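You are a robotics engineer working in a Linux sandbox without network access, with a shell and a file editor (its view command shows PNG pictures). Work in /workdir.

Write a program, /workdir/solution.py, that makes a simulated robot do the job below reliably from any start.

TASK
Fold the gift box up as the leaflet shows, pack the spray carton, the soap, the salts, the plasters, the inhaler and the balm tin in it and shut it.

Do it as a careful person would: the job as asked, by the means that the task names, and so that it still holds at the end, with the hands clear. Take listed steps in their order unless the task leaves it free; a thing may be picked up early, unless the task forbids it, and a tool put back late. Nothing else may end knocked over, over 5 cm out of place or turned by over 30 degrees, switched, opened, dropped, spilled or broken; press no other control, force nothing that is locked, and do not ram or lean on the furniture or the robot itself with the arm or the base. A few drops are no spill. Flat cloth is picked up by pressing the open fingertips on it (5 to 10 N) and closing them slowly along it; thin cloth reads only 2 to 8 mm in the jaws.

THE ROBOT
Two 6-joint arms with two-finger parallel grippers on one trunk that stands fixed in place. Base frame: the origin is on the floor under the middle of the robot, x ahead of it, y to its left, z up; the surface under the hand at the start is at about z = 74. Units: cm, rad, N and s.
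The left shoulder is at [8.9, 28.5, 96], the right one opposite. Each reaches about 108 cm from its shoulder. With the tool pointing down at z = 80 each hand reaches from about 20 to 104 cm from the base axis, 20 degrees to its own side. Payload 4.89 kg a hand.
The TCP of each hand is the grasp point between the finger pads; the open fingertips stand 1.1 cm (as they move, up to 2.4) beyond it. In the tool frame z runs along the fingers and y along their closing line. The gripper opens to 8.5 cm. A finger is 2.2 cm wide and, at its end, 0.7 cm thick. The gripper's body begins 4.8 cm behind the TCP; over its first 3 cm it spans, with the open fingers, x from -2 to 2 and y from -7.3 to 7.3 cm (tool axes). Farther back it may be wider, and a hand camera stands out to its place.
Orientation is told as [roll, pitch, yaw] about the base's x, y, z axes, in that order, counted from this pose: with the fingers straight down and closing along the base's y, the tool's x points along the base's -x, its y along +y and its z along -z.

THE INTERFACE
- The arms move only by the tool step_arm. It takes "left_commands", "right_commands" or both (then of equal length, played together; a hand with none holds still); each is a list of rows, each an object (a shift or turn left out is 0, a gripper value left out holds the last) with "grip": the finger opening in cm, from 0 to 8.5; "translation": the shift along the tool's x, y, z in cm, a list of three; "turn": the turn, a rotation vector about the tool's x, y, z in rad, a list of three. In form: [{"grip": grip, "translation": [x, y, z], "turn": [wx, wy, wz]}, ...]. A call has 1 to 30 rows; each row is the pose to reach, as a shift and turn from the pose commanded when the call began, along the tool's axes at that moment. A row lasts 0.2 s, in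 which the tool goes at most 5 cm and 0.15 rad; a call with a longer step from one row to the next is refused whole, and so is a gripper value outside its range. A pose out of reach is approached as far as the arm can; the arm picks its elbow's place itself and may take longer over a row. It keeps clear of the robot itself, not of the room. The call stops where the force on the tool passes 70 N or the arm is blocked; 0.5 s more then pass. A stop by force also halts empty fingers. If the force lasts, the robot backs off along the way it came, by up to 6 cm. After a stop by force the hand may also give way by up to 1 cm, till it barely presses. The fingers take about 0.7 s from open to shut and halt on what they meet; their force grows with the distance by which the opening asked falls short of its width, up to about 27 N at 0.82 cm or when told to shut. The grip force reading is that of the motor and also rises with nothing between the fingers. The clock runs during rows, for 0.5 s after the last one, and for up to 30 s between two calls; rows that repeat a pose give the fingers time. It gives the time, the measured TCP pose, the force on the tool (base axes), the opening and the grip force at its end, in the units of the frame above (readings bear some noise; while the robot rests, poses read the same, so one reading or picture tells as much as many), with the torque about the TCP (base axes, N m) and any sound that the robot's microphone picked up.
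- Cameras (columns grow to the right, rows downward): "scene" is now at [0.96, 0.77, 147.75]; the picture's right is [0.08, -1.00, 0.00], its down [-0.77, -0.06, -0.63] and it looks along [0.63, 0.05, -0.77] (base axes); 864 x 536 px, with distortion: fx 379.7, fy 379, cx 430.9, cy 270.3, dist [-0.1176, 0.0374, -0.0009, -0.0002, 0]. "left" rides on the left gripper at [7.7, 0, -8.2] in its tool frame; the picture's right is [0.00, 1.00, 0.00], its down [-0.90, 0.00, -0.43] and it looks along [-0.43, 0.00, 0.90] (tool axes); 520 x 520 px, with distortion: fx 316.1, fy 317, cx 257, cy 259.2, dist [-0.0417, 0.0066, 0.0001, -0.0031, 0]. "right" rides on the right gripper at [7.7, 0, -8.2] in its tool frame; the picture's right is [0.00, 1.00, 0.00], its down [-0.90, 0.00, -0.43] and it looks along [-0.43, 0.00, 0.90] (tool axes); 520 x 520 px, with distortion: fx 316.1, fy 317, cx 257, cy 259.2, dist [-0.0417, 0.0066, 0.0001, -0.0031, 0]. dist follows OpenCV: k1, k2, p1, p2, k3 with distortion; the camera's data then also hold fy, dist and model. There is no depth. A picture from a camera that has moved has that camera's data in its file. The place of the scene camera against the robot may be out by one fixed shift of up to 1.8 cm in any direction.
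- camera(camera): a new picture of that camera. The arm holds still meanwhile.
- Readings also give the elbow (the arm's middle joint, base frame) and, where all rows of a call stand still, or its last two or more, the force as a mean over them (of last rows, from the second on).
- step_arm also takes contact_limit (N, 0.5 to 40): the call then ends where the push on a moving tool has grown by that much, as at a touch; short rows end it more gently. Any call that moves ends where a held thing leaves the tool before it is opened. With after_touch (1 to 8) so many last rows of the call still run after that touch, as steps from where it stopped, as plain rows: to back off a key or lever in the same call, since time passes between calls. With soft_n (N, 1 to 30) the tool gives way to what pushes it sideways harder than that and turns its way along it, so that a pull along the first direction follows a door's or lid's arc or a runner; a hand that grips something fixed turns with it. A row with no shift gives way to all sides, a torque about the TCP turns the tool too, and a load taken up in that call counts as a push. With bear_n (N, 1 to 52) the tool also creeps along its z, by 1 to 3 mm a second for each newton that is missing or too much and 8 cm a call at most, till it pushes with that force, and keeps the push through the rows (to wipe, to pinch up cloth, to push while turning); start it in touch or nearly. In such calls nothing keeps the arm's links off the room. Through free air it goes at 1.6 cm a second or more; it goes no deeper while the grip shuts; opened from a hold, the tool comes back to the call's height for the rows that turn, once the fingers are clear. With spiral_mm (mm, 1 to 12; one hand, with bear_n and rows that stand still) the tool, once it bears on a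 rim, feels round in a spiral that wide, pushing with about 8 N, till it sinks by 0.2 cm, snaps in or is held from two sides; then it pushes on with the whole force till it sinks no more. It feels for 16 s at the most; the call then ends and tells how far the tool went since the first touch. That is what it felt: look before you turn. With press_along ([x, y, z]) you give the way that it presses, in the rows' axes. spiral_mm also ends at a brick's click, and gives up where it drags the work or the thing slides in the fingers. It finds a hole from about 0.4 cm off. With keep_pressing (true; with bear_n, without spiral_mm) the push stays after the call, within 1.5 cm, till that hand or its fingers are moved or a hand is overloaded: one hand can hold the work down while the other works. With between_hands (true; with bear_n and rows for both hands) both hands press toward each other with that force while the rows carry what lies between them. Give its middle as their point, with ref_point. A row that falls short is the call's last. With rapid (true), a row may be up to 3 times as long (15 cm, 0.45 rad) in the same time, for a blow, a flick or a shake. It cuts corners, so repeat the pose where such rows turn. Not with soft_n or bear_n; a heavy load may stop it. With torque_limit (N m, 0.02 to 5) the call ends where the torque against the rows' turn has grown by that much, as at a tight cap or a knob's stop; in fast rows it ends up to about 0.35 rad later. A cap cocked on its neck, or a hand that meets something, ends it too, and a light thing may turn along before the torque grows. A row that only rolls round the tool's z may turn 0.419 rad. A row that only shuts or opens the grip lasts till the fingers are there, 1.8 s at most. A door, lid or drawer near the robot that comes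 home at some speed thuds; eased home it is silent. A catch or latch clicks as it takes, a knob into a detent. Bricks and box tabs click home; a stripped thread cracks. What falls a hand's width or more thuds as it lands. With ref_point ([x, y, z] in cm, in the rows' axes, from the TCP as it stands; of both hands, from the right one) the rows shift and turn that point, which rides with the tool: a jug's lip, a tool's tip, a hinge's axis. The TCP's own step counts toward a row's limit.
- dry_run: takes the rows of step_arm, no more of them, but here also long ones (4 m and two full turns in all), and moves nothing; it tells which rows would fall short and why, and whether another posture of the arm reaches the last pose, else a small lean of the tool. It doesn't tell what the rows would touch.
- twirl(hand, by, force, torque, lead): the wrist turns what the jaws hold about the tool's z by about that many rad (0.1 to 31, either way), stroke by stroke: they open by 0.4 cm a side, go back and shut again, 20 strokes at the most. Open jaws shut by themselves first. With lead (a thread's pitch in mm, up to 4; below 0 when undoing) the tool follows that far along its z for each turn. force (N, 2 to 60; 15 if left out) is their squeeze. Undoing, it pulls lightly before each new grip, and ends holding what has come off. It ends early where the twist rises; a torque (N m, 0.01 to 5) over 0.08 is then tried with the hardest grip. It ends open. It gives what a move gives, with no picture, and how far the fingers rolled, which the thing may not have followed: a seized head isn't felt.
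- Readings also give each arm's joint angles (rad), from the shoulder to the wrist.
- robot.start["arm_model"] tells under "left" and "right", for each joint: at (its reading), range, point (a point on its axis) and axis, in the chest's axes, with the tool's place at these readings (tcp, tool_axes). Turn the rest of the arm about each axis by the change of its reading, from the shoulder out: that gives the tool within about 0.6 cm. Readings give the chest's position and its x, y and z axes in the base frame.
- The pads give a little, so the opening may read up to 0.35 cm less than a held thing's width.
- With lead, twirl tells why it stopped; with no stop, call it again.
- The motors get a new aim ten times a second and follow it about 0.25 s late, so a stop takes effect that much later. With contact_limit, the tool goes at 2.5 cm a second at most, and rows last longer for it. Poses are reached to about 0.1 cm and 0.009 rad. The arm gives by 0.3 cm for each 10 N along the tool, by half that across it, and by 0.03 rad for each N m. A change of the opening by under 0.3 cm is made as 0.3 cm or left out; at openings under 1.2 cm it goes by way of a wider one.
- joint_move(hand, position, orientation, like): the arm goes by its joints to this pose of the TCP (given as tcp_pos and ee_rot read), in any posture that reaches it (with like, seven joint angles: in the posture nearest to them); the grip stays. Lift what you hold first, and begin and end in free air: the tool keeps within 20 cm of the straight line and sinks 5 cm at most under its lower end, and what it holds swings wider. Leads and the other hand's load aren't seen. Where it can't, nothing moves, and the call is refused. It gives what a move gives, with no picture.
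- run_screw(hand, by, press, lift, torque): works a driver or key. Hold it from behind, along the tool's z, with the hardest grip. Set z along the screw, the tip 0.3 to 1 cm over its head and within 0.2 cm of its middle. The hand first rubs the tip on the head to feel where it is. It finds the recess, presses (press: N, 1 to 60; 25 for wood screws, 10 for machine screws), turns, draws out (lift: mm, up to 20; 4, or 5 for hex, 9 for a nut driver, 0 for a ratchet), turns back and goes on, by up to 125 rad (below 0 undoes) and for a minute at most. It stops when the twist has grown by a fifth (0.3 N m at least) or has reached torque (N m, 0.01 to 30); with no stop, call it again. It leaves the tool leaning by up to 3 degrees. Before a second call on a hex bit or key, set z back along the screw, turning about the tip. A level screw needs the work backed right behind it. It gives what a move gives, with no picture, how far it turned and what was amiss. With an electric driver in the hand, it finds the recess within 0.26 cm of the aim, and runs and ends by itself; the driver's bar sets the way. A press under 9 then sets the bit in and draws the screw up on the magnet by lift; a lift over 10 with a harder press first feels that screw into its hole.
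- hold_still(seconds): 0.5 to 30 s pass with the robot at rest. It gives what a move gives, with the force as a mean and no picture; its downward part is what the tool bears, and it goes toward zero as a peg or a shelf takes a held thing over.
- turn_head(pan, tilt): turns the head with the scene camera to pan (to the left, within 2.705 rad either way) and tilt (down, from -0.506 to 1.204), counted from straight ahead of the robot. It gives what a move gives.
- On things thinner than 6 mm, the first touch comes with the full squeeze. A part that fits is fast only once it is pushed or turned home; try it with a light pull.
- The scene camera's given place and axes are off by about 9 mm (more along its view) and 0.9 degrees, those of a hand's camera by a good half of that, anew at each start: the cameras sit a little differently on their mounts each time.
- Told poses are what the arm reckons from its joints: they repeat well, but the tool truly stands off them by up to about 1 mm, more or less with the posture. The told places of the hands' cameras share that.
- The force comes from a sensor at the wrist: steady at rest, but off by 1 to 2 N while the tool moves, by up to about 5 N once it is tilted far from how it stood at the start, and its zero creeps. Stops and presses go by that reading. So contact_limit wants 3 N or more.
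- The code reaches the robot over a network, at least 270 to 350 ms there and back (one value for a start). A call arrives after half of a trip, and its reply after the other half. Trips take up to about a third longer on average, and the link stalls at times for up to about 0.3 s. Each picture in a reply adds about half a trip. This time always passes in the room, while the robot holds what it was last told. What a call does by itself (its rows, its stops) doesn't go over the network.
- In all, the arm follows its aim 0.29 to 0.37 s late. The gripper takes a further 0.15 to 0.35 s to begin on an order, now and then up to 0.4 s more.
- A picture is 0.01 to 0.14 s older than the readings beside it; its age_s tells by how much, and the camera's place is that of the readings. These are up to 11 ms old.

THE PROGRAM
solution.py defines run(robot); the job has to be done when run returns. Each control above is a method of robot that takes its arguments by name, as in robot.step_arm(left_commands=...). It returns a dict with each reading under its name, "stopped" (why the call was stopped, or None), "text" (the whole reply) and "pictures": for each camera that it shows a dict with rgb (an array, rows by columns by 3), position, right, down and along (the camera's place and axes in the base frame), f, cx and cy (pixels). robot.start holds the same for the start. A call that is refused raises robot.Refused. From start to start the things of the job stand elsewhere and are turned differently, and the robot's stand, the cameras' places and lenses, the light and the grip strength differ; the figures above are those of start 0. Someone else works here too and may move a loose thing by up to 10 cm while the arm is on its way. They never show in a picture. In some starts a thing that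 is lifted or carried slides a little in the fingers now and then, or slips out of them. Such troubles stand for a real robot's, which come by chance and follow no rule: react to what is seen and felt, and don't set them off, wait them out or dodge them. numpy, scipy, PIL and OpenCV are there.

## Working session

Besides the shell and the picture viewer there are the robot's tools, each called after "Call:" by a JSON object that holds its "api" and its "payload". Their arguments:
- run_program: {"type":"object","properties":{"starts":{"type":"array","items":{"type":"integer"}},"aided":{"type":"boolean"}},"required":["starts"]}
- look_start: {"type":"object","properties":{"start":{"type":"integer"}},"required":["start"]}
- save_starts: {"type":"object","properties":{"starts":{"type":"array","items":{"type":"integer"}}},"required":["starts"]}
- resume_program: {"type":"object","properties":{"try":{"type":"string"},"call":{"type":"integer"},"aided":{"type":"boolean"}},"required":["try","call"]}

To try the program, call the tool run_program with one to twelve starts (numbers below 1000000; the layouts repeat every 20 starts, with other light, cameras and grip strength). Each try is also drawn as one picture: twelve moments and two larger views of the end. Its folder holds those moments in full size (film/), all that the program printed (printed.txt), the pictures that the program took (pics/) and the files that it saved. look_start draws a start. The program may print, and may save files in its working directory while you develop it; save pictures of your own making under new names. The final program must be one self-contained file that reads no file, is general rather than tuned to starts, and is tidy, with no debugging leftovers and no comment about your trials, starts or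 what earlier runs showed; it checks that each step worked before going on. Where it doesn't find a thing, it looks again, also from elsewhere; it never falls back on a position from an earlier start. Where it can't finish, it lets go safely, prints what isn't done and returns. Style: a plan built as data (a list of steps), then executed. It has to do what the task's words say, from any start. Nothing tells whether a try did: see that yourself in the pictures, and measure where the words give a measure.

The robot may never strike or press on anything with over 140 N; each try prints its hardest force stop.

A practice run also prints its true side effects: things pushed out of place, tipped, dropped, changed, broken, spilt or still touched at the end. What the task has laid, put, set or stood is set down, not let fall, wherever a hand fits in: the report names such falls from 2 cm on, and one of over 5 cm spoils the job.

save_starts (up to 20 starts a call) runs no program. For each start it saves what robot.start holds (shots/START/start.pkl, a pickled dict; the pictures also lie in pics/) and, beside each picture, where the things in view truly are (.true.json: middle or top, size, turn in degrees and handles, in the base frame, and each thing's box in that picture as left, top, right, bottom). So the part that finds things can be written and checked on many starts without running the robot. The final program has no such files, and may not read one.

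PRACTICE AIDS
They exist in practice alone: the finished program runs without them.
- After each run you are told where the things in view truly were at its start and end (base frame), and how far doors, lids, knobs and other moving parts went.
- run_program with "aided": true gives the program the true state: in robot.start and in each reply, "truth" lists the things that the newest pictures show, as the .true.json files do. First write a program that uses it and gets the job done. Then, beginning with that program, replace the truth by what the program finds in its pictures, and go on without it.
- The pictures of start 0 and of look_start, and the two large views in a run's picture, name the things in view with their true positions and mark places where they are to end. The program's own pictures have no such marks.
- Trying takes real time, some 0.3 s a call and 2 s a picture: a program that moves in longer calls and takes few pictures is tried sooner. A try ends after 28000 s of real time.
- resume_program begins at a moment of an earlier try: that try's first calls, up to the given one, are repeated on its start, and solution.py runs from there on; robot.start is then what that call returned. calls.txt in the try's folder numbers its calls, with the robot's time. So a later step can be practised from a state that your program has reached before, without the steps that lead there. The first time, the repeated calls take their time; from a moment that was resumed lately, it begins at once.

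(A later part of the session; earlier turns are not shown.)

```bash
cd /workdir/dev; cat src/h_fold.py
```

```text
# ---------------------------------------------------------------- folding

FINGER, PAD = 1.1, 0.65
ROLLED = {'front wall': 90, 'wall top': 82, 'inner wall': 97, 'near side': 89, 'far side': 89,
          'near front ear': 90, 'far front ear': 90}
SPRUNG = {'front wall': 52, 'wall top': 55, 'inner wall': 63}
OPEN_BOX = {**ROLLED, 'near back ear': 88, 'far back ear': 88, 'near wing': 93, 'far wing': 93, 'flap': 52,
            'back wall': 38}


@dataclass(frozen=True)
class Edge:
    """A free edge of the blank, and the point of the crease about which it is bent up."""
    name: str
    hinge: tuple
    depth: float
    preload: float
    corner: int = 1

    @property
    def outward(self):
        return PANELS[self.name].outward

    @property
    def x(self):
        return self.outward if self.outward[1] else vec(-1, 0, 0)

    def tip(self, reach, z):
        """Where the fingertips are when their side is reach out from the crease."""
        return vec(*self.hinge, z) + self.outward * (reach + FINGER)

    def pose(self, box, reach, z):
        return box.tool(self.tip(reach, z), x=self.x)

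    def on_corner(self, box, reach, z, roll=0.0, swivel=6.0):
        """The pose for one corner of the fingertips. Roll lowers the other corner; a negative swivel lets it lead."""
        side = (vec(-1, 0, 0) if self.outward[1] else vec(0, 1, 0)) * self.corner
        side, up = side * cos(roll) - UP * sin(roll), UP * cos(roll) + side * sin(roll)
        side, out = side * cos(swivel) + self.outward * sin(swivel), self.outward * cos(swivel) - side * sin(swivel)
        corner = vec(*self.hinge, z) + self.outward * (reach + max(0.0, -2 * PAD * sin(swivel)))
        return box.tool(corner + FINGER * out + PAD * side, -up, out * (self.x @ self.outward))

    def room(self, box, margin):
        """The points that the hand needs free to lift this edge."""
        return hand_points(self.pose(box, self.depth + 0.6, 0.05), 0, margin)


EDGES = {edge.name: edge for edge in (
    Edge('near side', (-9.65, 0), 4.78, 17), Edge('far side', (9.65, 0), 4.78, 17),
    Edge('near wing', (-9.2, 19), 3.94, 18), Edge('far wing', (9.2, 19), 3.94, 18),
    Edge('front wall', (0, -7.15), 10.0, 11), Edge('flap', (0, 25.25), 3.95, 18))}


def clear_of_shoulders(box, shift):
    """Whether the arms can fold the shifted blank without meeting the robot's body."""
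    wrists = box.point([(-15, 19, 0), (-15.5, 0, 0), (-13, -12, 0), (0, 31, 0), (0, 36, 0), (0, -25, 0)]) + shift
    return np.hypot(wrists[:, 0] - 8.9, abs(wrists[:, 1]) - 40).min() > 24.8


def roomy_place(job):
    """The least shift of the blank with which the leaflet, the bottles and the robot leave room at its edges."""
    fixtures = Relief(job.site)
    shifts = [vec(x, y, 0) for x in np.arange(-6, 6.1, 0.5) for y in np.arange(-4.5, 4.6, 1.5)]
    shifts = [shift for shift in shifts if clear_of_shoulders(job.box, shift)]
    for margin in (1.0, 0.6, 0.2):
        points = np.vstack([edge.room(job.box, margin) for edge in EDGES.values()])
        options = [shift for shift in shifts if fixtures.rise(points + shift) < 0]
        if options:
            return min(options, key=np.linalg.norm)
    raise Trouble('there is no room round the blank')


def make_room(job):
    """Move things away from the blank's edges and from under the lid; slide the blank clear of what has to stay."""
    arms, shift = job.arms, roomy_place(job)
    slide = np.linalg.norm(shift) > 0
    shift = shift + unit(shift) * 0.3 if slide else shift
    needed = [edge.room(job.box, 1.2) + shift for edge in EDGES.values()]
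    needed += [job.box.surface() + shift * share for share in (0, 0.5, 1, 1.2)]
    clear_away(job, np.vstack(needed))
    opened = replace(job.box, x=job.box.x + shift[0], y=job.box.y + shift[1], angles=OPEN_BOX)
    for name in list(job.things):
        if room_round(job, name, box=opened) < min(0.8, room_round(job, name)):
            move_aside(job, name)
    if slide:
        spots = {job.front_hand: -7, job.lid_hand: 21}
        job.park(job.lid_hand)
        for hand, v in spots.items():
            job.inspect(hand, (2, v, 14))
        down = {hand: job.box.tool((0, v, CARD - 0.3)) for hand, v in spots.items()}
        arms.play({hand: [shifted(pose, UP * 1.5)] for hand, pose in down.items()})
        arms.play({hand: [pose, pose, shifted(pose, shift), shifted(pose, shift)] for hand, pose in down.items()}, 0.4)
        arms.play({hand: [shifted(pose, shift + UP * 12)] for hand, pose in down.items()})
        job.box = replace(opened, angles={})
        for hand, v in spots.items():
            job.inspect(hand, (2, v, 14))
        if np.linalg.norm(roomy_place(job)) > 0.6:
            raise Trouble('the blank has not slid far enough')


def get_ready(job, hand, holding, tip, x=(-1, 0, 0), edge=None):
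    """One hand holds the box down; the other, which is to work, looks at it from above tip."""
    for _ in range(3):
        job.hold(other_hand(hand), holding, 42)
        view = job.inspect(hand, (tip[0], tip[1], 12), x)
        if edge:
            job.note_things(view)
            clear_away(job, edge.room(job.box, 0.5))
        if job.is_holding(other_hand(hand), holding) and job.arms.tip(hand)[2] > job.box.table + 11:
            return
    raise Trouble('the box does not stay in place')


def bear_on_edge(job, hand, edge):
    """Feel the card's top, then push on its edge; gives the corner's reach and height, and the force in free air."""
    arms, box, depth = job.arms, job.box, edge.depth
    arms.go(hand, edge.on_corner(box, depth - 0.8, 9), edge.on_corner(box, depth - 0.8, 1.8))
    arms.go(hand, edge.on_corner(box, depth - 0.8, -0.3), step=0.2, touch=5)
    level = np.clip(box.local(arms.tip(hand))[2] - CARD + 0.02, -0.05, 0.3)
    arms.go(hand, edge.on_corner(box, depth - 0.8, 1.5), edge.on_corner(box, depth + 0.7, 1.5),
            *[edge.on_corner(box, depth + 0.7, level + 0.6)] * 2)
    unloaded, reach = arms.force(hand), depth - 0.15
    arms.go(hand, edge.on_corner(box, depth + 0.55, level), step=0.15)
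    while reach > depth - 1.5:
        arms.go(hand, *[edge.on_corner(box, reach, level)] * 2, step=0.12)
        missing = edge.preload - (arms.force(hand) - unloaded) @ box.way(*edge.outward)
        if missing < 2:
            return reach, level, unloaded
        reach -= min(missing * 0.035, 0.35)
    raise Trouble(f'the finger does not find the edge of the {edge.name}')


def lift_edge(job, hand, edge):
    """Start a crease: one corner of the fingertips grips the edge by pushing it toward the crease, and rises.

    Once the edge is off the table, the other corner steps in lower down, where it cannot slide off.
    """
    arms, box, depth, outward = job.arms, job.box, edge.depth, job.box.way(*edge.outward)
    if not arms.reaches(hand, edge.on_corner(box, depth + 2, 0, roll=15)):
        edge = replace(edge, corner=-1)
    reach, level, unloaded = bear_on_edge(job, hand, edge)
    angle, lifted = 36 / depth, 0.0

    def on_arc(a, roll=13, swivel=-4):
        return edge.on_corner(box, reach * cos(a) + 0.1 * sin(a), level + reach * sin(a), roll, swivel)

    arms.go(hand, *[on_arc(angle * (0.2 + 0.8 * share), 13 * share, 6) for share in np.linspace(0, 1, 11)],
            *[on_arc(angle, 13, swivel) for swivel in (4, 2, 0, -2, -4)], step=0.12)
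    while True:
        push = (arms.force(hand) - unloaded) @ (outward * cos(angle) + UP * sin(angle))
        before, lifted = lifted, math.degrees(math.asin(np.clip(box.local(arms.tip(hand))[2] / depth, 0, 1)))
        if push < 2 or lifted > 41 or angle > 65 or 25 < lifted < before + 1.5:
            break
        wanted = edge.preload * np.interp(depth * sin(lifted), (0.6, 1.6), (1, 0.55))
        reach -= np.clip((wanted - push) * 0.04, -0.3, 0.3)
        rise = min(44 - lifted, 13, 80 / depth)
        arms.go(hand, *map(on_arc, np.linspace(angle, angle + rise, 5)[1:]))
        angle += rise
    arms.go(hand, shifted(arms.aim[hand], outward * 1.5), edge.pose(box, depth + 0.6, reach * sin(angle) + 0.3))
    if push < 2 and lifted < 34:
        raise Trouble(f'the finger has slipped off the {edge.name}')


def bend(job, name, holding, overbend, dwell, least):
    """Bend a flat panel well past its place, so that it springs back to least degrees or more."""
    arms, hand, edge = job.arms, job.lid_hand, EDGES[name]
    depth, lever = edge.depth, edge.depth * 0.75
    get_ready(job, hand, holding, edge.tip(depth, 0), edge.x, edge)
    box = job.box
    job.expect({name: overbend * 0.56})
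    if box.angles.get(name, 0) < 14:
        lift_edge(job, hand, edge)
    else:
        arms.go(hand, edge.pose(box, depth + 0.6, 9))

    def on_face(a):
        return edge.pose(box, lever * cos(a) + 0.15 * sin(a), 0.15 + lever * sin(a) - 0.15 * cos(a))

    on_edge = [edge.pose(box, depth * cos(a) + 0.15 * sin(a) - 0.2, max(0.25, depth * sin(a) - depth + lever))
               for a in range(15, 91, 10)]
    arms.go(hand, edge.pose(box, depth + 0.6, 0.25))
    arms.go(hand, *on_edge, *map(on_face, np.linspace(95, overbend, 6)), step=1.2)
    arms.wait(dwell)
    arms.go(hand, *map(on_face, np.linspace(overbend, overbend * 0.5 - 3, 6)[1:]))
    job.rise(hand)
    job.box = job.box.folded({ear: -9 for ear, panel in PANELS.items() if panel.parent == name})
    if job.measure(hand, edge.tip(0, 12), edge.x)[name] < least:
        raise Trouble(f'the {name} has sprung back too far')


def swing_ear(job, name):
    """Swing an ear of a standing side inward, well past its place.

    Halfway the finger slides toward the crease. That draws the side outward, which lifts the ear over the slot.
    """
    arms = job.arms
    su, sv = (1 if 'far' in name else -1), (1 if 'back' in name else -1)
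    hand, holding = (job.lid_hand, ON_BASE_FRONT) if sv > 0 else (job.front_hand, ON_BASE_BACK)

    def tip(a):
        along, behind = vec(-su * sin(a), sv * cos(a), 0), vec(su * cos(a), sv * sin(a), 0)
        lever, gap = np.interp(a, (50, 105, 151), (4.5, 2.8, 3.9)), 0.15 + FINGER * abs(cos(a)) + 1.2 * abs(sin(a))
        return vec(su * 9.8, sv * 6.84, 1.6) + along * lever + behind * gap

    get_ready(job, hand, holding, tip(-35))
    box = job.box
    job.expect({name: 87})
    arms.go(hand, box.tool(tip(-35) + UP * 7), box.tool(tip(-35)))
    if arms.go(hand, *[box.tool(tip(a)) for a in np.linspace(-35, 151, 18)[1:]], touch=12):
        raise Trouble(f'the {name} catches on something')
    arms.wait(12)
    arms.go(hand, *[box.tool(tip(a)) for a in (136, 121, 106, 85, 75)], box.tool(tip(75) + UP * 10))
    if job.measure(hand, (su * 7.5 + 4, sv * 11, 12))[name] < 65:
        raise Trouble(f'the {name} has sprung back too far')


def square_side(job, name):
    """Push a side upright again, so that its ear fits behind the front wall."""
    arms, hand, su = job.arms, job.front_hand, (1 if 'far' in name else -1)
    get_ready(job, hand, ON_BASE_BACK, (su * 13, -4))
    way = [job.box.tool((su * u, -4, z)) for u, z in ((13, 8.5), (13, 3.6), (10.7, 3.6), (10.7, 3.6), (12.5, 3.6))]
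    job.expect({name: 86})
    arms.go(hand, *way, step=1.5)
    job.rise(hand)
    if job.measure(hand, (su * 11, -4, 12))[name] < 80:
        raise Trouble(f'the {name} leans outward')


def raise_front(job):
    """Raise the front wall by the inner wall's edge; past upright, that starts the crease along its top."""
    arms, hand, edge = job.arms, job.front_hand, EDGES['front wall']
    get_ready(job, hand, ON_BASE_BACK, edge.tip(edge.depth, 0), edge.x, edge)
    box = job.box

    def at(out, z):
        return box.tool((0, -7.15 - out - FINGER, z), x=TO_FRONT)

    def on_edge(a):
        radius = np.interp(a, (7, 25), (9.7, 9.4))
        return at(radius * cos(a), radius * sin(a) - 0.95)

    job.expect({'front wall': 51})
    if box.angles.get('front wall', 0) < 10:
        lift_edge(job, hand, edge)
    arms.go(hand, at(10.6, 3), at(10.6, 0.2))
    for first, last in ((7, 30), (30, 50), (50, 75), (75, 103)):
        arms.go(hand, *map(on_edge, np.linspace(first, last, 6)))
    arms.wait(8)
    arms.go(hand, *map(on_edge, (90, 80, 70, 60, 50)), at(8, 8), at(9, 13))
    job.box = job.box.folded({'wall top': 9, 'inner wall': 2})
    if job.measure(hand, (2, -9, 15))['front wall'] < 35:
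        raise Trouble('the front wall has not stayed up')


def astride(box, inward, z, opening):
    """The pose with one finger outside the front wall, and the other one inward of its crease."""
    return box.tool((0, -7.15 + inward - opening / 2, z), opening=opening)


def squeeze_wall(job, z):
    """Squeeze the inner wall against the front wall, easing its tabs over the base; tells whether it closes."""
    arms, hand = job.arms, job.front_hand
    arms.go(hand, astride(job.box, 2.3, z, 3), step=0.2)
    arms.grip(hand, 1.9)
    arms.grip(hand, 0)
    try:
        for _ in range(6):
            arms.wait(1.5)
            if arms.opening(hand) < 1.1:
                break
            if arms.force(hand)[2] > -8:
                arms.shift(hand, UP * 0.2)
        if arms.opening(hand) >= 1.1:
            return False
        for _ in range(2):
            arms.grip(hand, 1.4)
            arms.shift(hand, -UP * 0.2)
            arms.grip(hand, 0)
            arms.wait(1)
        return True
    finally:
        arms.grip(hand, 3.0)


def roll_inner_wall(job):
    """With one finger outside the front wall and one inside, roll the inner wall over and squeeze it home."""
    arms, hand = job.arms, job.front_hand
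    get_ready(job, hand, ON_BASE_BACK, (2, -9))
    box = job.box

    def on_front_wall(a):
        return astride(box, -10 * cos(a) - 0.15 * sin(a) - 1.3, 10 * sin(a) - 1.2, 4.5)

    def on_inner_wall(a):
        along, behind = vec(sin(a), cos(a)), vec(-cos(a), sin(a))
        finger = np.array([(-0.35, 0), (0.35, 0), (0.95, 0.55)])
        contact = vec(-0.35, 4.98) + 4.1 * along + 0.15 * behind
        return astride(box, *(contact - behind * min(finger @ behind)), 4.5)

    if box.angles['wall top'] + box.angles['inner wall'] < 50:
        arms.go(hand, astride(box, -9, 12, 4.5), astride(box, -9, 7, 4.5), grip=4.5)
        arms.go(hand, *map(on_front_wall, range(54, 91, 9)))
        arms.go(hand, *map(on_inner_wall, np.linspace(0, 100, 13)[1:]))
    else:
        arms.go(hand, astride(box, 3, 12, 7), astride(box, 3, 3.3, 7), grip=7)
        arms.go(hand, astride(box, 6.6, 3.6, 7), step=0.8)
        arms.go(hand, astride(box, 4.2, 4.3, 4.5), step=0.3, grip=4.5)
    job.expect(SPRUNG)
    arms.go(hand, astride(box, 3.4, 4.3, 4.5))
    arms.grip(hand, 3.0)
    arms.go(hand, astride(box, 2.8, 4.3, 3), astride(box, 2.8, 1.7, 3), step=0.4)
    arms.clicks = 0
    if not any(squeeze_wall(job, z) for z in (1.7, 1.2, 0.7, 0.7)):
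        raise Trouble('the inner wall does not close against the front wall')
    job.rise(hand)
    job.box, job.unsure = box.folded(ROLLED), ()


def click_tabs(job):
    """Press the wall's top until the two tabs are heard to click into the base."""
    arms, hand = job.arms, job.front_hand
    get_ready(job, hand, ON_BASE_BACK, (2, -9))
    box = job.box
    for u in (0, 5, -5):
        arms.go(hand, box.tool((u, -6.8, 8)), box.tool((u, -6.8, 5.8)))
        arms.go(hand, box.tool((u, -6.8, 4.6)), step=0.3)
        arms.wait(1)
        job.rise(hand)
        if arms.clicks >= 2:
            return
    job.expect(SPRUNG)
    roll_inner_wall(job)
    raise Trouble('the tabs have not clicked')


def raise_lid(job):
    """Take the lid by its flap and stand it up, which folds the back wall."""
    arms, hand = job.arms, job.lid_hand
    job.hold(job.front_hand, ON_RIM, 15, TO_FRONT)
    job.inspect(hand, (2, 27, 13))
    box, first = job.box, job.box.angles.get('back wall', 0)

    def at(a, back=0.0):
        slope = min(a + 78, 120)
        along = vec(0, cos(slope), sin(slope))
        crease = vec(-1.5, 7.15 + 18.1 * cos(a), 0.15 + 18.1 * sin(a))
        return box.tool(crease + along * (1.6 + back), -along)

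    job.expect({'back wall': 38})
    if first < 28:
        arms.go(hand, at(first, 9), at(first), grip=5.2)
        arms.grip(hand, 0)
        try:
            arms.go(hand, *map(at, np.linspace(first, 88, 19)[1:]))
            arms.wait(5)
            arms.go(hand, *map(at, np.linspace(88, 38, 9)[1:]))
        finally:
            arms.grip(hand, 3)
        arms.go(hand, at(38, 7))
    job.let_up(job.front_hand)
    job.park(hand)
    if job.measure(job.front_hand, (2, 2, 24))['back wall'] < 28:
        raise Trouble('the back wall has not stayed up')


# ---------------------------------------------------------------- shutting

def on_lid(box, wall, lid):
    """The pose in which the lid hand's fingertips bear on the lid's outside, for these two creases' angles."""
    z, x = vec(0, -sin(30), -cos(30)), vec(0, cos(30), -sin(30))
    slope, lever = wall + lid, np.interp(lid, (0, 60), (12, 10))
    along, behind = vec(0, cos(slope), sin(slope)), vec(0, sin(slope), -cos(slope))
    crease = vec(0, 7.15 + 4.8 * cos(wall), 0.15 + 4.8 * sin(wall)) + 0.15 * behind
    if slope < 60:
        return box.tool(crease + 13.3 * along + (13.3 - lever) * z + vec(0, -0.15, 0) + FINGER * x, z, x)
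    return box.tool(crease + lever * along + FINGER * (x if slope < 150 else behind * abs(x @ behind)), z, x)


def at_front(box, v, z, lean=30):
    """The pose that puts the corner of the front hand's fingertips at v and z, the hand leaning outward."""
    return box.tool(vec(0, v, z) - FINGER * vec(0, cos(lean), sin(lean)), (0, sin(lean), -cos(lean)), TO_FRONT)


def shut(job):
    """One hand lowers the lid; the other keeps the box from sliding and tucks the flap in."""
    arms, front, back = job.arms, job.front_hand, job.lid_hand
    job.hold(front, ON_RIM, 15, TO_FRONT)
    box, first = job.box, min(job.box.angles['back wall'] - 4, 50)
    job.travel(back, shifted(on_lid(box, first, 0), box.way(0, 3, 0)))
    job.expect({'back wall': 74, 'lid': 58})
    arms.go(back, *[on_lid(box, wall, 0) for wall in np.linspace(first, 92, 18)])
    arms.go(back, *[on_lid(box, 90, lid) for lid in np.linspace(0, 52, 11)[1:]])
    job.holds.clear()
    arms.go(front, at_front(box, -6.4, 6.2), at_front(box, -8.6, 6.0), step=1.5)
    arms.settle(front)
    arms.go(front, at_front(box, -8.2, 3.0), at_front(box, -7.3, 3.0), step=1.5)
    arms.go(back, *[on_lid(box, 90, lid) for lid in (56, 60, 64, 67)])
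    arms.go(front, at_front(box, -9.5, 3.0), at_front(box, -10, 7.8, 5), at_front(box, -8.7, 7.8, 5))
    arms.go(front, *[at_front(box, -5.15 + 3.95 * cos(a), 9.71 + 3.95 * sin(a), np.interp(a, (215, 260), (5, 12)))
                     for a in np.linspace(210, 260, 10)])
    lids = np.linspace(67, 80, 7)[1:]
    arms.play({back: [on_lid(box, 90, lid) for lid in lids],
               front: [at_front(box, np.interp(lid, (67, 80), (-5.85, -6.1)), 5.75, 12) for lid in lids]})
    if arms.force(back)[2] > 15:
        raise Trouble('the lid does not go down')
    arms.go(front, at_front(box, -8, 6.2, 12), at_front(box, -9, 6), at_front(box, -8.2, 3.0), at_front(box, -7.4, 3.0))
    for lid in (86, 91, 95):
        arms.go(back, on_lid(box, 90, lid))
        if arms.force(back)[2] > 20:
            break
    arms.wait(2)
    if box.local(arms.tip(back))[2] > 5.9:
        raise Trouble('the lid does not go down all the way')
    job.rise(back, 14)
    arms.shift(front, box.way(0, -2, 0))
    job.rise(front)
    job.expect({'back wall': 88, 'lid': 94, 'flap': 86})
    job.park(back)
    angles = job.measure(front, (2, -10, 16))
    if angles['back wall'] + angles['lid'] < 170:
        raise Trouble('the lid has sprung open')
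    job.park(front)
```

```bash
cd /workdir/dev; cat src/b_view.py src/e_arms.py
```

```text
# ---------------------------------------------------------------- pictures

class Camera:
    """What is learnt about one camera: how it really sits, and how it shows the table's wood."""

    def __init__(self, shift, tilt):
        self.mount = np.zeros(6)
        self.slack = vec(shift, shift, shift, tilt, tilt, tilt)
        self.wood = vec(0.2, -0.34, 5.0)


class View:
    """One picture, with its colours told as differences from the table's wood."""

    def __init__(self, picture, camera):
        self.camera = camera
        self.told_place = np.asarray(picture['position'], float)
        self.told_axes = np.column_stack([picture[key] for key in ('right', 'down', 'along')])
        self.focal = vec(picture['f'], picture.get('fy', picture['f']))
        self.centre = vec(picture['cx'], picture['cy'])
        self.dist = np.asarray(picture.get('dist', np.zeros(5)), float)
        logs = np.log(cv2.GaussianBlur(picture['rgb'].astype(np.float32), (0, 0), 0.7) + 6)
        tint = np.dstack([logs[..., 0] - logs[..., 1], logs[..., 2] - logs[..., 1], logs.mean(2)])
        woody = (abs(tint - camera.wood) < (0.14, 0.17, 0.8)).all(2)
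        if woody.mean() > 0.06:
            camera.wood = np.median(tint[woody], 0).astype(float)
        self.red, self.blue, self.light = np.moveaxis(tint - camera.wood, 2, 0).astype(np.float32)
        self.wood = (abs(self.red) < 0.17) & (abs(self.blue) < 0.2) & (self.light > -1.1)
        self.card = (self.red < -0.3) & (abs(self.blue) < 0.27)
        self.mat = (self.red < -0.36) & (self.blue > 0.38) & (self.blue < 0.59) & (self.light < 0.2)
        self.white = (abs(self.red + 0.19) < 0.13) & (self.blue > 0.19) & (self.blue < 0.42) & (self.light > -0.45)
        share, total = (cv2.blur(image.astype(np.float32), (121, 121)) for image in (self.wood, self.wood * self.light))
        self.glare = self.light > total / (share + 1e-3) + 0.22
        self.fixtures = np.zeros_like(self.wood)

    def pose(self, mount=None):
        mount = self.camera.mount if mount is None else mount
        return (self.told_place + self.told_axes @ mount[:3],
                self.told_axes @ cv2.Rodrigues(np.radians(mount[3:]))[0])

    def project(self, points, mount=None):
        """Pixels of points in the base frame; far outside the picture for those out of sight."""
        place, axes = self.pose(mount)
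        local = (points - place) @ axes
        x, y = np.moveaxis(local[..., :2] / np.maximum(local[..., 2:], 1e-3), -1, 0)
        k1, k2, p1, p2, k3 = self.dist
        r = x * x + y * y
        bend = 1 + r * (k1 + r * (k2 + r * k3))
        pixels = np.stack([x * bend + 2 * p1 * x * y + p2 * (r + 2 * x * x),
                           y * bend + p1 * (r + 2 * y * y) + 2 * p2 * x * y], -1) * self.focal + self.centre
        return np.where((r < 2.5)[..., None], pixels, -1000.0)

    def rays(self, pixels):
        matrix = np.array([[self.focal[0], 0, self.centre[0]], [0, self.focal[1], self.centre[1]], [0, 0, 1]])
        flat = cv2.undistortPoints(np.asarray(pixels, float).reshape(-1, 1, 2), matrix, self.dist)[:, 0]
        return np.column_stack([flat, np.ones(len(flat))]) @ self.pose()[1].T

    def on_level(self, points, z):
        """Where the lines of sight through the points meet a level plane."""
        place = self.pose()[0]
        sight = points - place
        return place + sight * (z - place[2]) / np.minimum(sight[..., 2:], -1e-3)

    def shows(self, pixels, margin=4):
        return ((pixels > margin) & (pixels < np.array(self.red.shape[::-1]) - 1 - margin)).all(-1)

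    @staticmethod
    def sample(image, pixels):
        pixels = pixels.astype(np.float32)
        return cv2.remap(image.astype(np.float32), pixels[..., 0], pixels[..., 1], cv2.INTER_LINEAR)


class Grid:
    """Square cells over the table."""

    def __init__(self, low, high, cell, z):
        self.low, self.cell = np.asarray(low, float), cell
        x, y = np.meshgrid(*[np.arange(a, b, cell) for a, b in zip(low, high)], indexing='ij')
        self.points = np.dstack([x, y, np.full_like(x, z)])
        self.shape = x.shape

    def paint(self, polygons):
        mask = np.zeros(self.shape, np.uint8)
        for polygon in polygons:
            cells = (polygon[:, :2] - self.low) / self.cell
            cv2.fillPoly(mask, [np.round(cells[:, ::-1] * 16).astype(np.int32)], 1, shift=4)
        return mask > 0

    def cells(self, points):
        """Indices of the cells under the points."""
        cells = np.clip(np.round((points[:, :2] - self.low) / self.cell), 0, np.array(self.shape) - 1)
        return tuple(cells.astype(int).T)

    def distance_to(self, mask):
        return cv2.distanceTransform((~mask).astype(np.uint8), cv2.DIST_L2, 5) * self.cell

    def joined(self, mask, point):
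        """The part of the mask that hangs together with a point."""
        labels = cv2.connectedComponents(mask.astype(np.uint8))[1]
        return mask & (labels == labels[self.cells(point[None])])

    def opened(self, mask, width):
        """The mask without its parts that are narrower than width."""
        kernel = np.ones((int(width / self.cell / 2) * 2 + 1,) * 2, np.uint8)
        return cv2.morphologyEx(mask.astype(np.uint8), cv2.MORPH_OPEN, kernel) > 0


# ---------------------------------------------------------------- the box

CARD = 0.3


class Panel:
    """One face of the blank. Its outline starts and ends at the crease that joins it to its parent."""

    def __init__(self, parent, outward, outline, creases=()):
        self.parent = parent
        self.outline = np.array(outline, float)
        self.outward = vec(*outward, 0)
        self.hinge = vec(*self.outline[[0, -1]].mean(0), 0)
        self.axis = np.cross(self.outward, UP)
        ends = np.roll(self.outline, -1, 0)
        handed = np.sign(np.sum(self.outline[:, 0] * ends[:, 1] - self.outline[:, 1] * ends[:, 0]))
        edge = []
        for index, (a, b) in enumerate(zip(self.outline, ends)):
            length = np.linalg.norm(b - a)
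            along = (b - a) / length
            cut = index not in creases and index < len(ends) - 1
            for s in np.linspace(0.35, length - 0.35, int(length / 0.6)):
                edge.append([*(a + along * s), 0, *along, 0, handed * along[1], -handed * along[0], 0, cut])
        edge = np.array(edge)
        self.edge, self.along, self.normal, self.cut = edge[:, :3], edge[:, 3:6], edge[:, 6:9], edge[:, 9] > 0
        self.grid = Grid(self.outline.min(0) - 0.2, self.outline.max(0) + 0.2, 0.05, 0)
        self.mask = self.grid.paint([self.outline])
        self.surface = self.grid.points[::4, ::4][self.mask[::4, ::4]]

    def contains(self, points):
        return self.mask[self.grid.cells(points)]


def mirrored(half):
    return half + [(-u, v) for u, v in reversed(half)]


def cut_blank():
    """The blank's panels, parents first."""
    panels = {
        'base': Panel(None, (0, 1), mirrored([(9.65, -7.15), (9.65, 7.15)]), (0, 1, 2)),
        'front wall': Panel('base', (0, -1), mirrored([(9.85, -7.15), (9.85, -11.98)]), (1,)),
        'wall top': Panel('front wall', (0, -1), mirrored([(9.5, -11.98), (9.5, -12.65)]), (1,)),
        'inner wall': Panel('wall top', (0, -1), mirrored(
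            [(9.45, -12.65), (9.05, -17.1), (6.9, -17.1), (6.8, -17.4), (3.7, -17.4), (3.6, -17.1)])),
        'back wall': Panel('base', (0, 1), mirrored([(9.65, 7.15), (9.65, 11.95)]), (1,)),
        'lid': Panel('back wall', (0, 1), mirrored([(9.2, 11.95), (9.2, 25.25)]), (0, 1, 2)),
        'flap': Panel('lid', (0, 1), mirrored([(8.7, 25.25), (7.57, 29.2)])),
    }
    for name, s in (('far', 1), ('near', -1)):
        side = name + ' side'
        outline = [(9.65, -6.84), (14.44, -6.84), (14.44, 6.84), (9.65, 6.84)]
        panels[side] = Panel('base', (s, 0), [(s * u, v) for u, v in outline], (0, 2))
        for end, t, length in (('front', -1, 12.72), ('back', 1, 12.33)):
            outline = [(9.95, 6.84), (9.95, length), (13.2, length), (14.24, length - 2), (14.24, 6.84)]
            panels[f'{name} {end} ear'] = Panel(side, (0, t), [(s * u, t * v) for u, v in outline])
        outline = [(9.2, 12.55), (10.2, 12.9), (11.3, 13.9), (12.3, 15.3), (13.12, 17.0), (13.12, 23.1), (9.2, 24.6)]
        panels[name + ' wing'] = Panel('lid', (s, 0), [(s * u, v) for u, v in outline])
    return panels


PANELS = cut_blank()


@dataclass
class Box:
    """Where the box is, and how far each of its creases is folded."""
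    x: float
    y: float
    yaw: float
    lid_side: int
    table: float
    angles: dict

    def folded(self, angles):
        return replace(self, angles={**self.angles, **angles})

    def axes(self):
        return turn(UP, self.yaw) * (1, self.lid_side, 1)

    def point(self, local):
        return np.asarray(local, float) @ self.axes().T + (self.x, self.y, self.table)

    def way(self, *local):
        return self.axes() @ local

    def local(self, point):
        return (point - vec(self.x, self.y, self.table)) @ self.axes()

    def tool(self, tip, z=(0, 0, -1), x=(-1, 0, 0), opening=0.0):
        """The TCP pose for fingertips at tip and the tool's z and x, all told in the box frame."""
        return pose_at(self.point(tip), frame(self.way(*z), self.way(*x)), opening)

    def placements(self):
        """For each panel, the axes and origin that take its flat coordinates to the base frame."""
        placed = {'base': (self.axes(), self.point((0, 0, CARD / 2)))}
        for name, panel in PANELS.items():
            if panel.parent:
                axes, origin = placed[panel.parent]
                folded = axes @ turn(panel.axis, self.angles.get(name, 0))
                placed[name] = folded, origin + (axes - folded) @ panel.hinge
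        return placed

    def faces(self):
        return [PANELS[name].outline @ axes[:, :2].T + origin for name, (axes, origin) in self.placements().items()]

    def surface(self):
        """Points that cover all panels."""
        return np.vstack([PANELS[name].surface @ axes.T + origin for name, (axes, origin) in self.placements().items()])


def card_depth(placed, eye, targets):
    """At what share of the way to each target the line of sight first meets the card."""
    nearest = np.full(len(targets), np.inf)
    for name, (axes, origin) in placed.items():
        start, sight = (eye - origin) @ axes, (targets - eye) @ axes
        share = (math.copysign(CARD / 2, start[2]) - start[2]) / np.where(sight[:, 2] == 0, 1e-9, sight[:, 2])
        hit = (share > 0) & PANELS[name].contains(start + sight * share[:, None])
        nearest = np.where(hit, np.minimum(nearest, share), nearest)
    return nearest


class Edges:
    """The box's edges that a view should show, matched with the card's borders in it within reach (cm)."""

    def __init__(self, box, view, reach):
        self.view = view
        placed, eye = box.placements(), view.pose()[0]
        parts = []
        for index, (panel, (axes, origin)) in enumerate(zip(PANELS.values(), placed.values())):
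            eye_height, count = (eye - origin) @ axes[:, 2], len(panel.edge)
            face = UP * math.copysign(CARD / 2, eye_height)
            if abs(eye_height) > 1.2:
                parts.append((np.full(count, index), panel.edge + face, (panel.edge + face) @ axes.T + origin,
                              panel.along @ axes.T, panel.normal @ axes.T, np.tile(-2 * axes @ face, (count, 1)),
                              panel.cut))
        owner, flat, points, along, normal, through, cut = map(np.concatenate, zip(*parts))
        scale = view.focal[0] / np.linalg.norm(points - eye, axis=1)
        pixels = view.project(points)
        tangent = view.project(points + 0.05 * along) - pixels
        across = tangent[:, ::-1] * (1, -1) / (np.linalg.norm(tangent, axis=1, keepdims=True) + 1e-9)
        cut_shown = cut & (np.sum((eye - points) * normal, 1) > 0)
        outward = view.project(points + 0.1 * normal + cut_shown[:, None] * through) - pixels
        across *= np.sign(np.sum(across * outward, 1))[:, None]
        cut_width = cut_shown * np.sum(across * (view.project(points + through) - pixels), 1)
        shown = view.shows(pixels) & (np.linalg.norm(tangent, axis=1) > 0.015 * scale)
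        shown &= card_depth(placed, eye, points) > 0.99
        open_behind = np.isinf(card_depth(placed, eye, eye + view.rays(pixels + 3 * across)))
        shown &= open_behind | (cut_width > 2.2)
        offset, found, missing = self.search(pixels, across, reach * scale)
        keep = shown & found
        self.owner, self.flat, self.across = owner[keep], flat[keep], across[keep]
        self.target = (pixels + across * offset[:, None])[keep]
        self.noise = np.hypot(0.6, 0.3 * reach * scale[keep])
        self.missed = pixels[shown & missing]
        self.found, self.missing = len(self.target), len(self.missed)

    def search(self, pixels, across, reach):
        """Along each edge's normal, the nearest place where green gives way to bare card or wood."""
        half = int(min(reach.max(), 40) + 4)
        steps = np.arange(-half, half + 1.0)
        spots = pixels[:, None] + across[:, None] * steps[:, None]
        red, blue, light = (View.sample(image, spots) for image in (self.view.red, self.view.blue, self.view.light))
        green, bare = red < -0.31, (red > -0.22) & (blue < 0.22) & (light > -1.0)

        def at(image, shift):
            return image[:, 3 + shift:image.shape[1] - 3 + shift]

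        border = at(green, 0) & ~at(green, 1) & at(green & (blue < 0.3), -2) & (at(bare, 1) | at(bare, 2) | at(bare, 3))
        offsets = steps[3:-3] + (-0.31 - at(red, 0)) / np.maximum(at(red, 1) - at(red, 0), 1e-3)
        offsets = np.where(border & self.view.shows(spots[:, 3:-3]), offsets, 1e3)
        offset = offsets[np.arange(len(offsets)), abs(offsets).argmin(1)]
        found = abs(offset) < np.maximum(reach, 1.2)
        unhidden = ((green & (blue < 0.3)) | bare)[:, half - 3:half + 4].all(1)
        return offset, found, ~found & unhidden

    def support(self):
        return self.found / (self.found + self.missing + 1)

    def score(self):
        return self.found - self.missing

    def agrees(self):
        return self.found >= 15 and self.support() > 0.7

    def errors(self, placed, mount):
        axes, origins = (np.array(part)[self.owner] for part in zip(*placed.values()))
        points = np.einsum('nij,nj->ni', axes, self.flat) + origins
        return np.sum((self.view.project(points, mount) - self.target) * self.across, 1) / self.noise


def fit_box(box, matches, slack, prior=None, cameras=()):
    """Fit the box's place, the angles named in slack and the given cameras' mounts to matched edges."""
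    def unknowns(b):
        return [b.x, b.y, b.yaw] + [b.angles.get(name, 0) for name in slack]

    def unpack(values):
        moved = replace(box, x=values[0], y=values[1], yaw=values[2]).folded(dict(zip(slack, values[3:])))
        return moved, dict(zip(cameras, values[3 + len(slack):].reshape(-1, 6)))

    def residuals(values):
        moved, mounts = unpack(values)
        placed = moved.placements()
        return np.concatenate([edges.errors(placed, mounts.get(edges.view.camera)) for edges in matches])

    start = np.concatenate([unknowns(box)] + [camera.mount for camera in cameras])
    centre = np.concatenate([unknowns(prior or box), np.zeros(6 * len(cameras))])
    sigma = np.concatenate([[1.0, 1.0, 3.0], list(slack.values())] + [camera.slack for camera in cameras])
    moved, mounts = unpack(robust_fit(residuals, start, centre, sigma, 6 if cameras else 4))
    for camera, mount in mounts.items():
        camera.mount = mount
    return moved


def track_box(box, view, reaches, slack=None, cameras=()):
    """Follow the box from a guess, matching its edges ever more closely; gives it with those edges."""
    prior = box
    for reach in reaches:
        box = fit_box(box, [Edges(box, view, reach)], slack or {}, prior, cameras)
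    return box, Edges(box, view, reaches[-1])


def search_box(guesses, view, span):
    """The guess, shifted by up to span, that covers the most green and the least wood."""
    first = guesses[0]
    middle, cell, size = vec(first.x, first.y), 0.4, 36
    wide, narrow = (Grid(middle - r, middle + r, cell, first.table) for r in (size + span, size))
    evidence = view.sample(view.card * 1.0 - view.wood, view.project(wide.points))
    best = []
    for guess in guesses:
        shadow = narrow.paint([view.on_level(face, guess.table) for face in guess.faces()])
        scores = cv2.matchTemplate(evidence, shadow.astype(np.float32), cv2.TM_CCORR)
        shift = np.array(np.unravel_index(scores.argmax(), scores.shape)) * cell - span
        best.append((scores.max(), replace(guess, x=guess.x + shift[0], y=guess.y + shift[1])))
    return max(best, key=lambda pair: pair[0])[1]


def refine_box(guess, view):
    """The best of the fits that start from a guess, some trusting it more and some less."""
    slack = dict.fromkeys(guess.angles, 3.0)
    tracks = [track_box(guess, view, reaches, slack) for reaches in ((0.25, 0.2), (0.5, 0.3, 0.2), (0.9, 0.45, 0.2))]
    return max(tracks, key=lambda track: track[1].score())


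def scan_crease(box, view, name):
    """The box with one crease at the angle that the view bears out best; in doubt, near the one expected."""
    expected = box.angles.get(name, 0)
    return max((box.folded({name: float(angle)}) for angle in range(-12, 112, 3)),
               key=lambda guess: Edges(guess, view, 0.3).score() - 0.04 * abs(guess.angles[name] - expected))


def locate_box(box, view, creases):
    """Fit a box that may have crept a little, and whose named creases may stand anyhow; None if nothing fits."""
    for search in (False, True):
        guess = search_box([box], view, 3) if search else box
        tracks = [refine_box(guess, view)]
        for start in (guess, replace(tracks[0][0], angles=box.angles)) if creases else ():
            for name in creases:
                start = scan_crease(start, view, name)
            tracks.append(refine_box(start, view))
        best, edges = max(tracks, key=lambda track: track[1].score())
        if edges.agrees():
            return best
    return None

# ---------------------------------------------------------------- the arms

def spaced(start, poses, step):
    """The way from start through the poses, cut into steps that fit in one row each."""
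    way = []
    for (a, a_axes), (b, b_axes) in zip([start] + poses, poses):
        twist = Rotation.from_matrix(a_axes.T @ b_axes).as_rotvec()
        count = math.ceil(max(np.linalg.norm(b - a) / step, np.linalg.norm(twist) / 0.1, 1e-6))
        way += [(a + (b - a) * share, a_axes @ Rotation.from_rotvec(twist * share).as_matrix())
                for share in np.arange(1, count + 1) / count]
    return way


class Arms:
    """Leads the hands through poses, each a place of the TCP and the tool's axes in the base frame."""

    def __init__(self, robot):
        self.robot, self.reading = robot, dict(robot.start)
        self.aim = {hand: self.pose(hand) for hand in HANDS}
        self.carrying = False
        self.clicks = 0

    def call(self, control, **arguments):
        try:
            reply = getattr(self.robot, control)(**arguments)
        except self.robot.Refused as refusal:
            raise Trouble(f'refused: {refusal}') from refusal
        self.reading.update(reply)
        self.clicks += sum(line.count('click') for line in reply['text'].splitlines() if line.startswith('heard'))
        return reply

    def pose(self, hand):
        turned = Rotation.from_euler('xyz', self.reading[hand + '_ee_rot']).as_matrix()
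        return vec(*self.reading[hand + '_tcp_pos']), turned @ upright(0)

    def force(self, hand):
        return vec(*self.reading[hand + '_force'])

    def opening(self, hand):
        return self.reading[hand + '_grip_width']

    def tip(self, hand):
        place, axes = self.pose(hand)
        return place + axes[:, 2] * tip_reach(self.opening(hand))

    def rows(self, hand, poses, grip):
        place, axes = self.aim[hand]
        return [{'translation': ((to - place) @ axes).tolist(),
                 'turn': Rotation.from_matrix(axes.T @ to_axes).as_rotvec().tolist(),
                 **({} if grip is None else {'grip': float(grip)})} for to, to_axes in poses]

    def reaches(self, hand, pose):
        reply = self.call('dry_run', **{hand + '_commands': self.rows(hand, [pose], None)})
        return 'would fall short' not in reply['text']

    def play(self, ways, step=4.0, grip=None, touch=None):
        """Lead the hands along their ways together. With touch (N), tells whether they stopped at one."""
        options = {'contact_limit': touch} if touch else {}
        for _ in range(20):
            ways = {hand: spaced(self.aim[hand], list(way), step) for hand, way in ways.items()}
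            count = max(map(len, ways.values()))
            ways = {hand: way + way[-1:] * (count - len(way)) for hand, way in ways.items()}
            commands = {hand + '_commands': self.rows(hand, way[:30], grip) for hand, way in ways.items()}
            reply = self.call('step_arm', **commands, **options)
            stop = reply['stopped']
            for hand, way in ways.items():
                fell_short = stop or f'{hand} hand out of reach' in reply['text']
                self.aim[hand] = self.pose(hand) if fell_short else way[:30][-1]
            if 'would meet the other arm' in reply['text']:
                raise Trouble("the arms are in each other's way")
            if not stop:
                done = 30
            elif 'held thing' in stop:
                if self.carrying:
                    raise Slipped('it has slipped out of the fingers')
                done = int(re.search(r'row (\d+)', stop).group(1)) - 1
            elif touch:
                return True
            else:
                raise Trouble(stop)
            if done >= count:
                return False
            ways = {hand: way[done:] for hand, way in ways.items()}
        raise Trouble('the hand does not get on')

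    def go(self, hand, *poses, **options):
        return self.play({hand: poses}, **options)

    def shift(self, hand, *shifts, **options):
        return self.go(hand, *[shifted(self.aim[hand], shift) for shift in shifts], **options)

    def grip(self, hand, opening):
        self.call('step_arm', **{hand + '_commands': [{'grip': float(opening)}]})
        return self.opening(hand)

    def wait(self, seconds):
        self.call('hold_still', seconds=seconds)

    def settle(self, hand):
        """In free air, take the measured pose as the one that later moves count from."""
        self.wait(0.5)
        self.aim[hand] = self.pose(hand)

    def slide(self, hand, shift, force):
        """Shift the fingertips while they press on what they touch, as far as nothing is in the way."""
        way = [self.aim[hand]] * 4 + spaced(self.aim[hand], [shifted(self.aim[hand], shift)], 0.25)
        self.call('step_arm', **{hand + '_commands': self.rows(hand, way, None)}, bear_n=force, contact_limit=force + 10)
        self.aim[hand] = self.pose(hand)

    def press(self, hand, force):
        """Press down, and keep pressing until the hand is next moved."""
        down = (-UP @ self.aim[hand][1]).tolist()
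        self.call('step_arm', **{hand + '_commands': [{}] * 5}, bear_n=force, keep_pressing=True, press_along=down)
        self.aim[hand] = self.pose(hand)
        return self.force(hand)[2]
```

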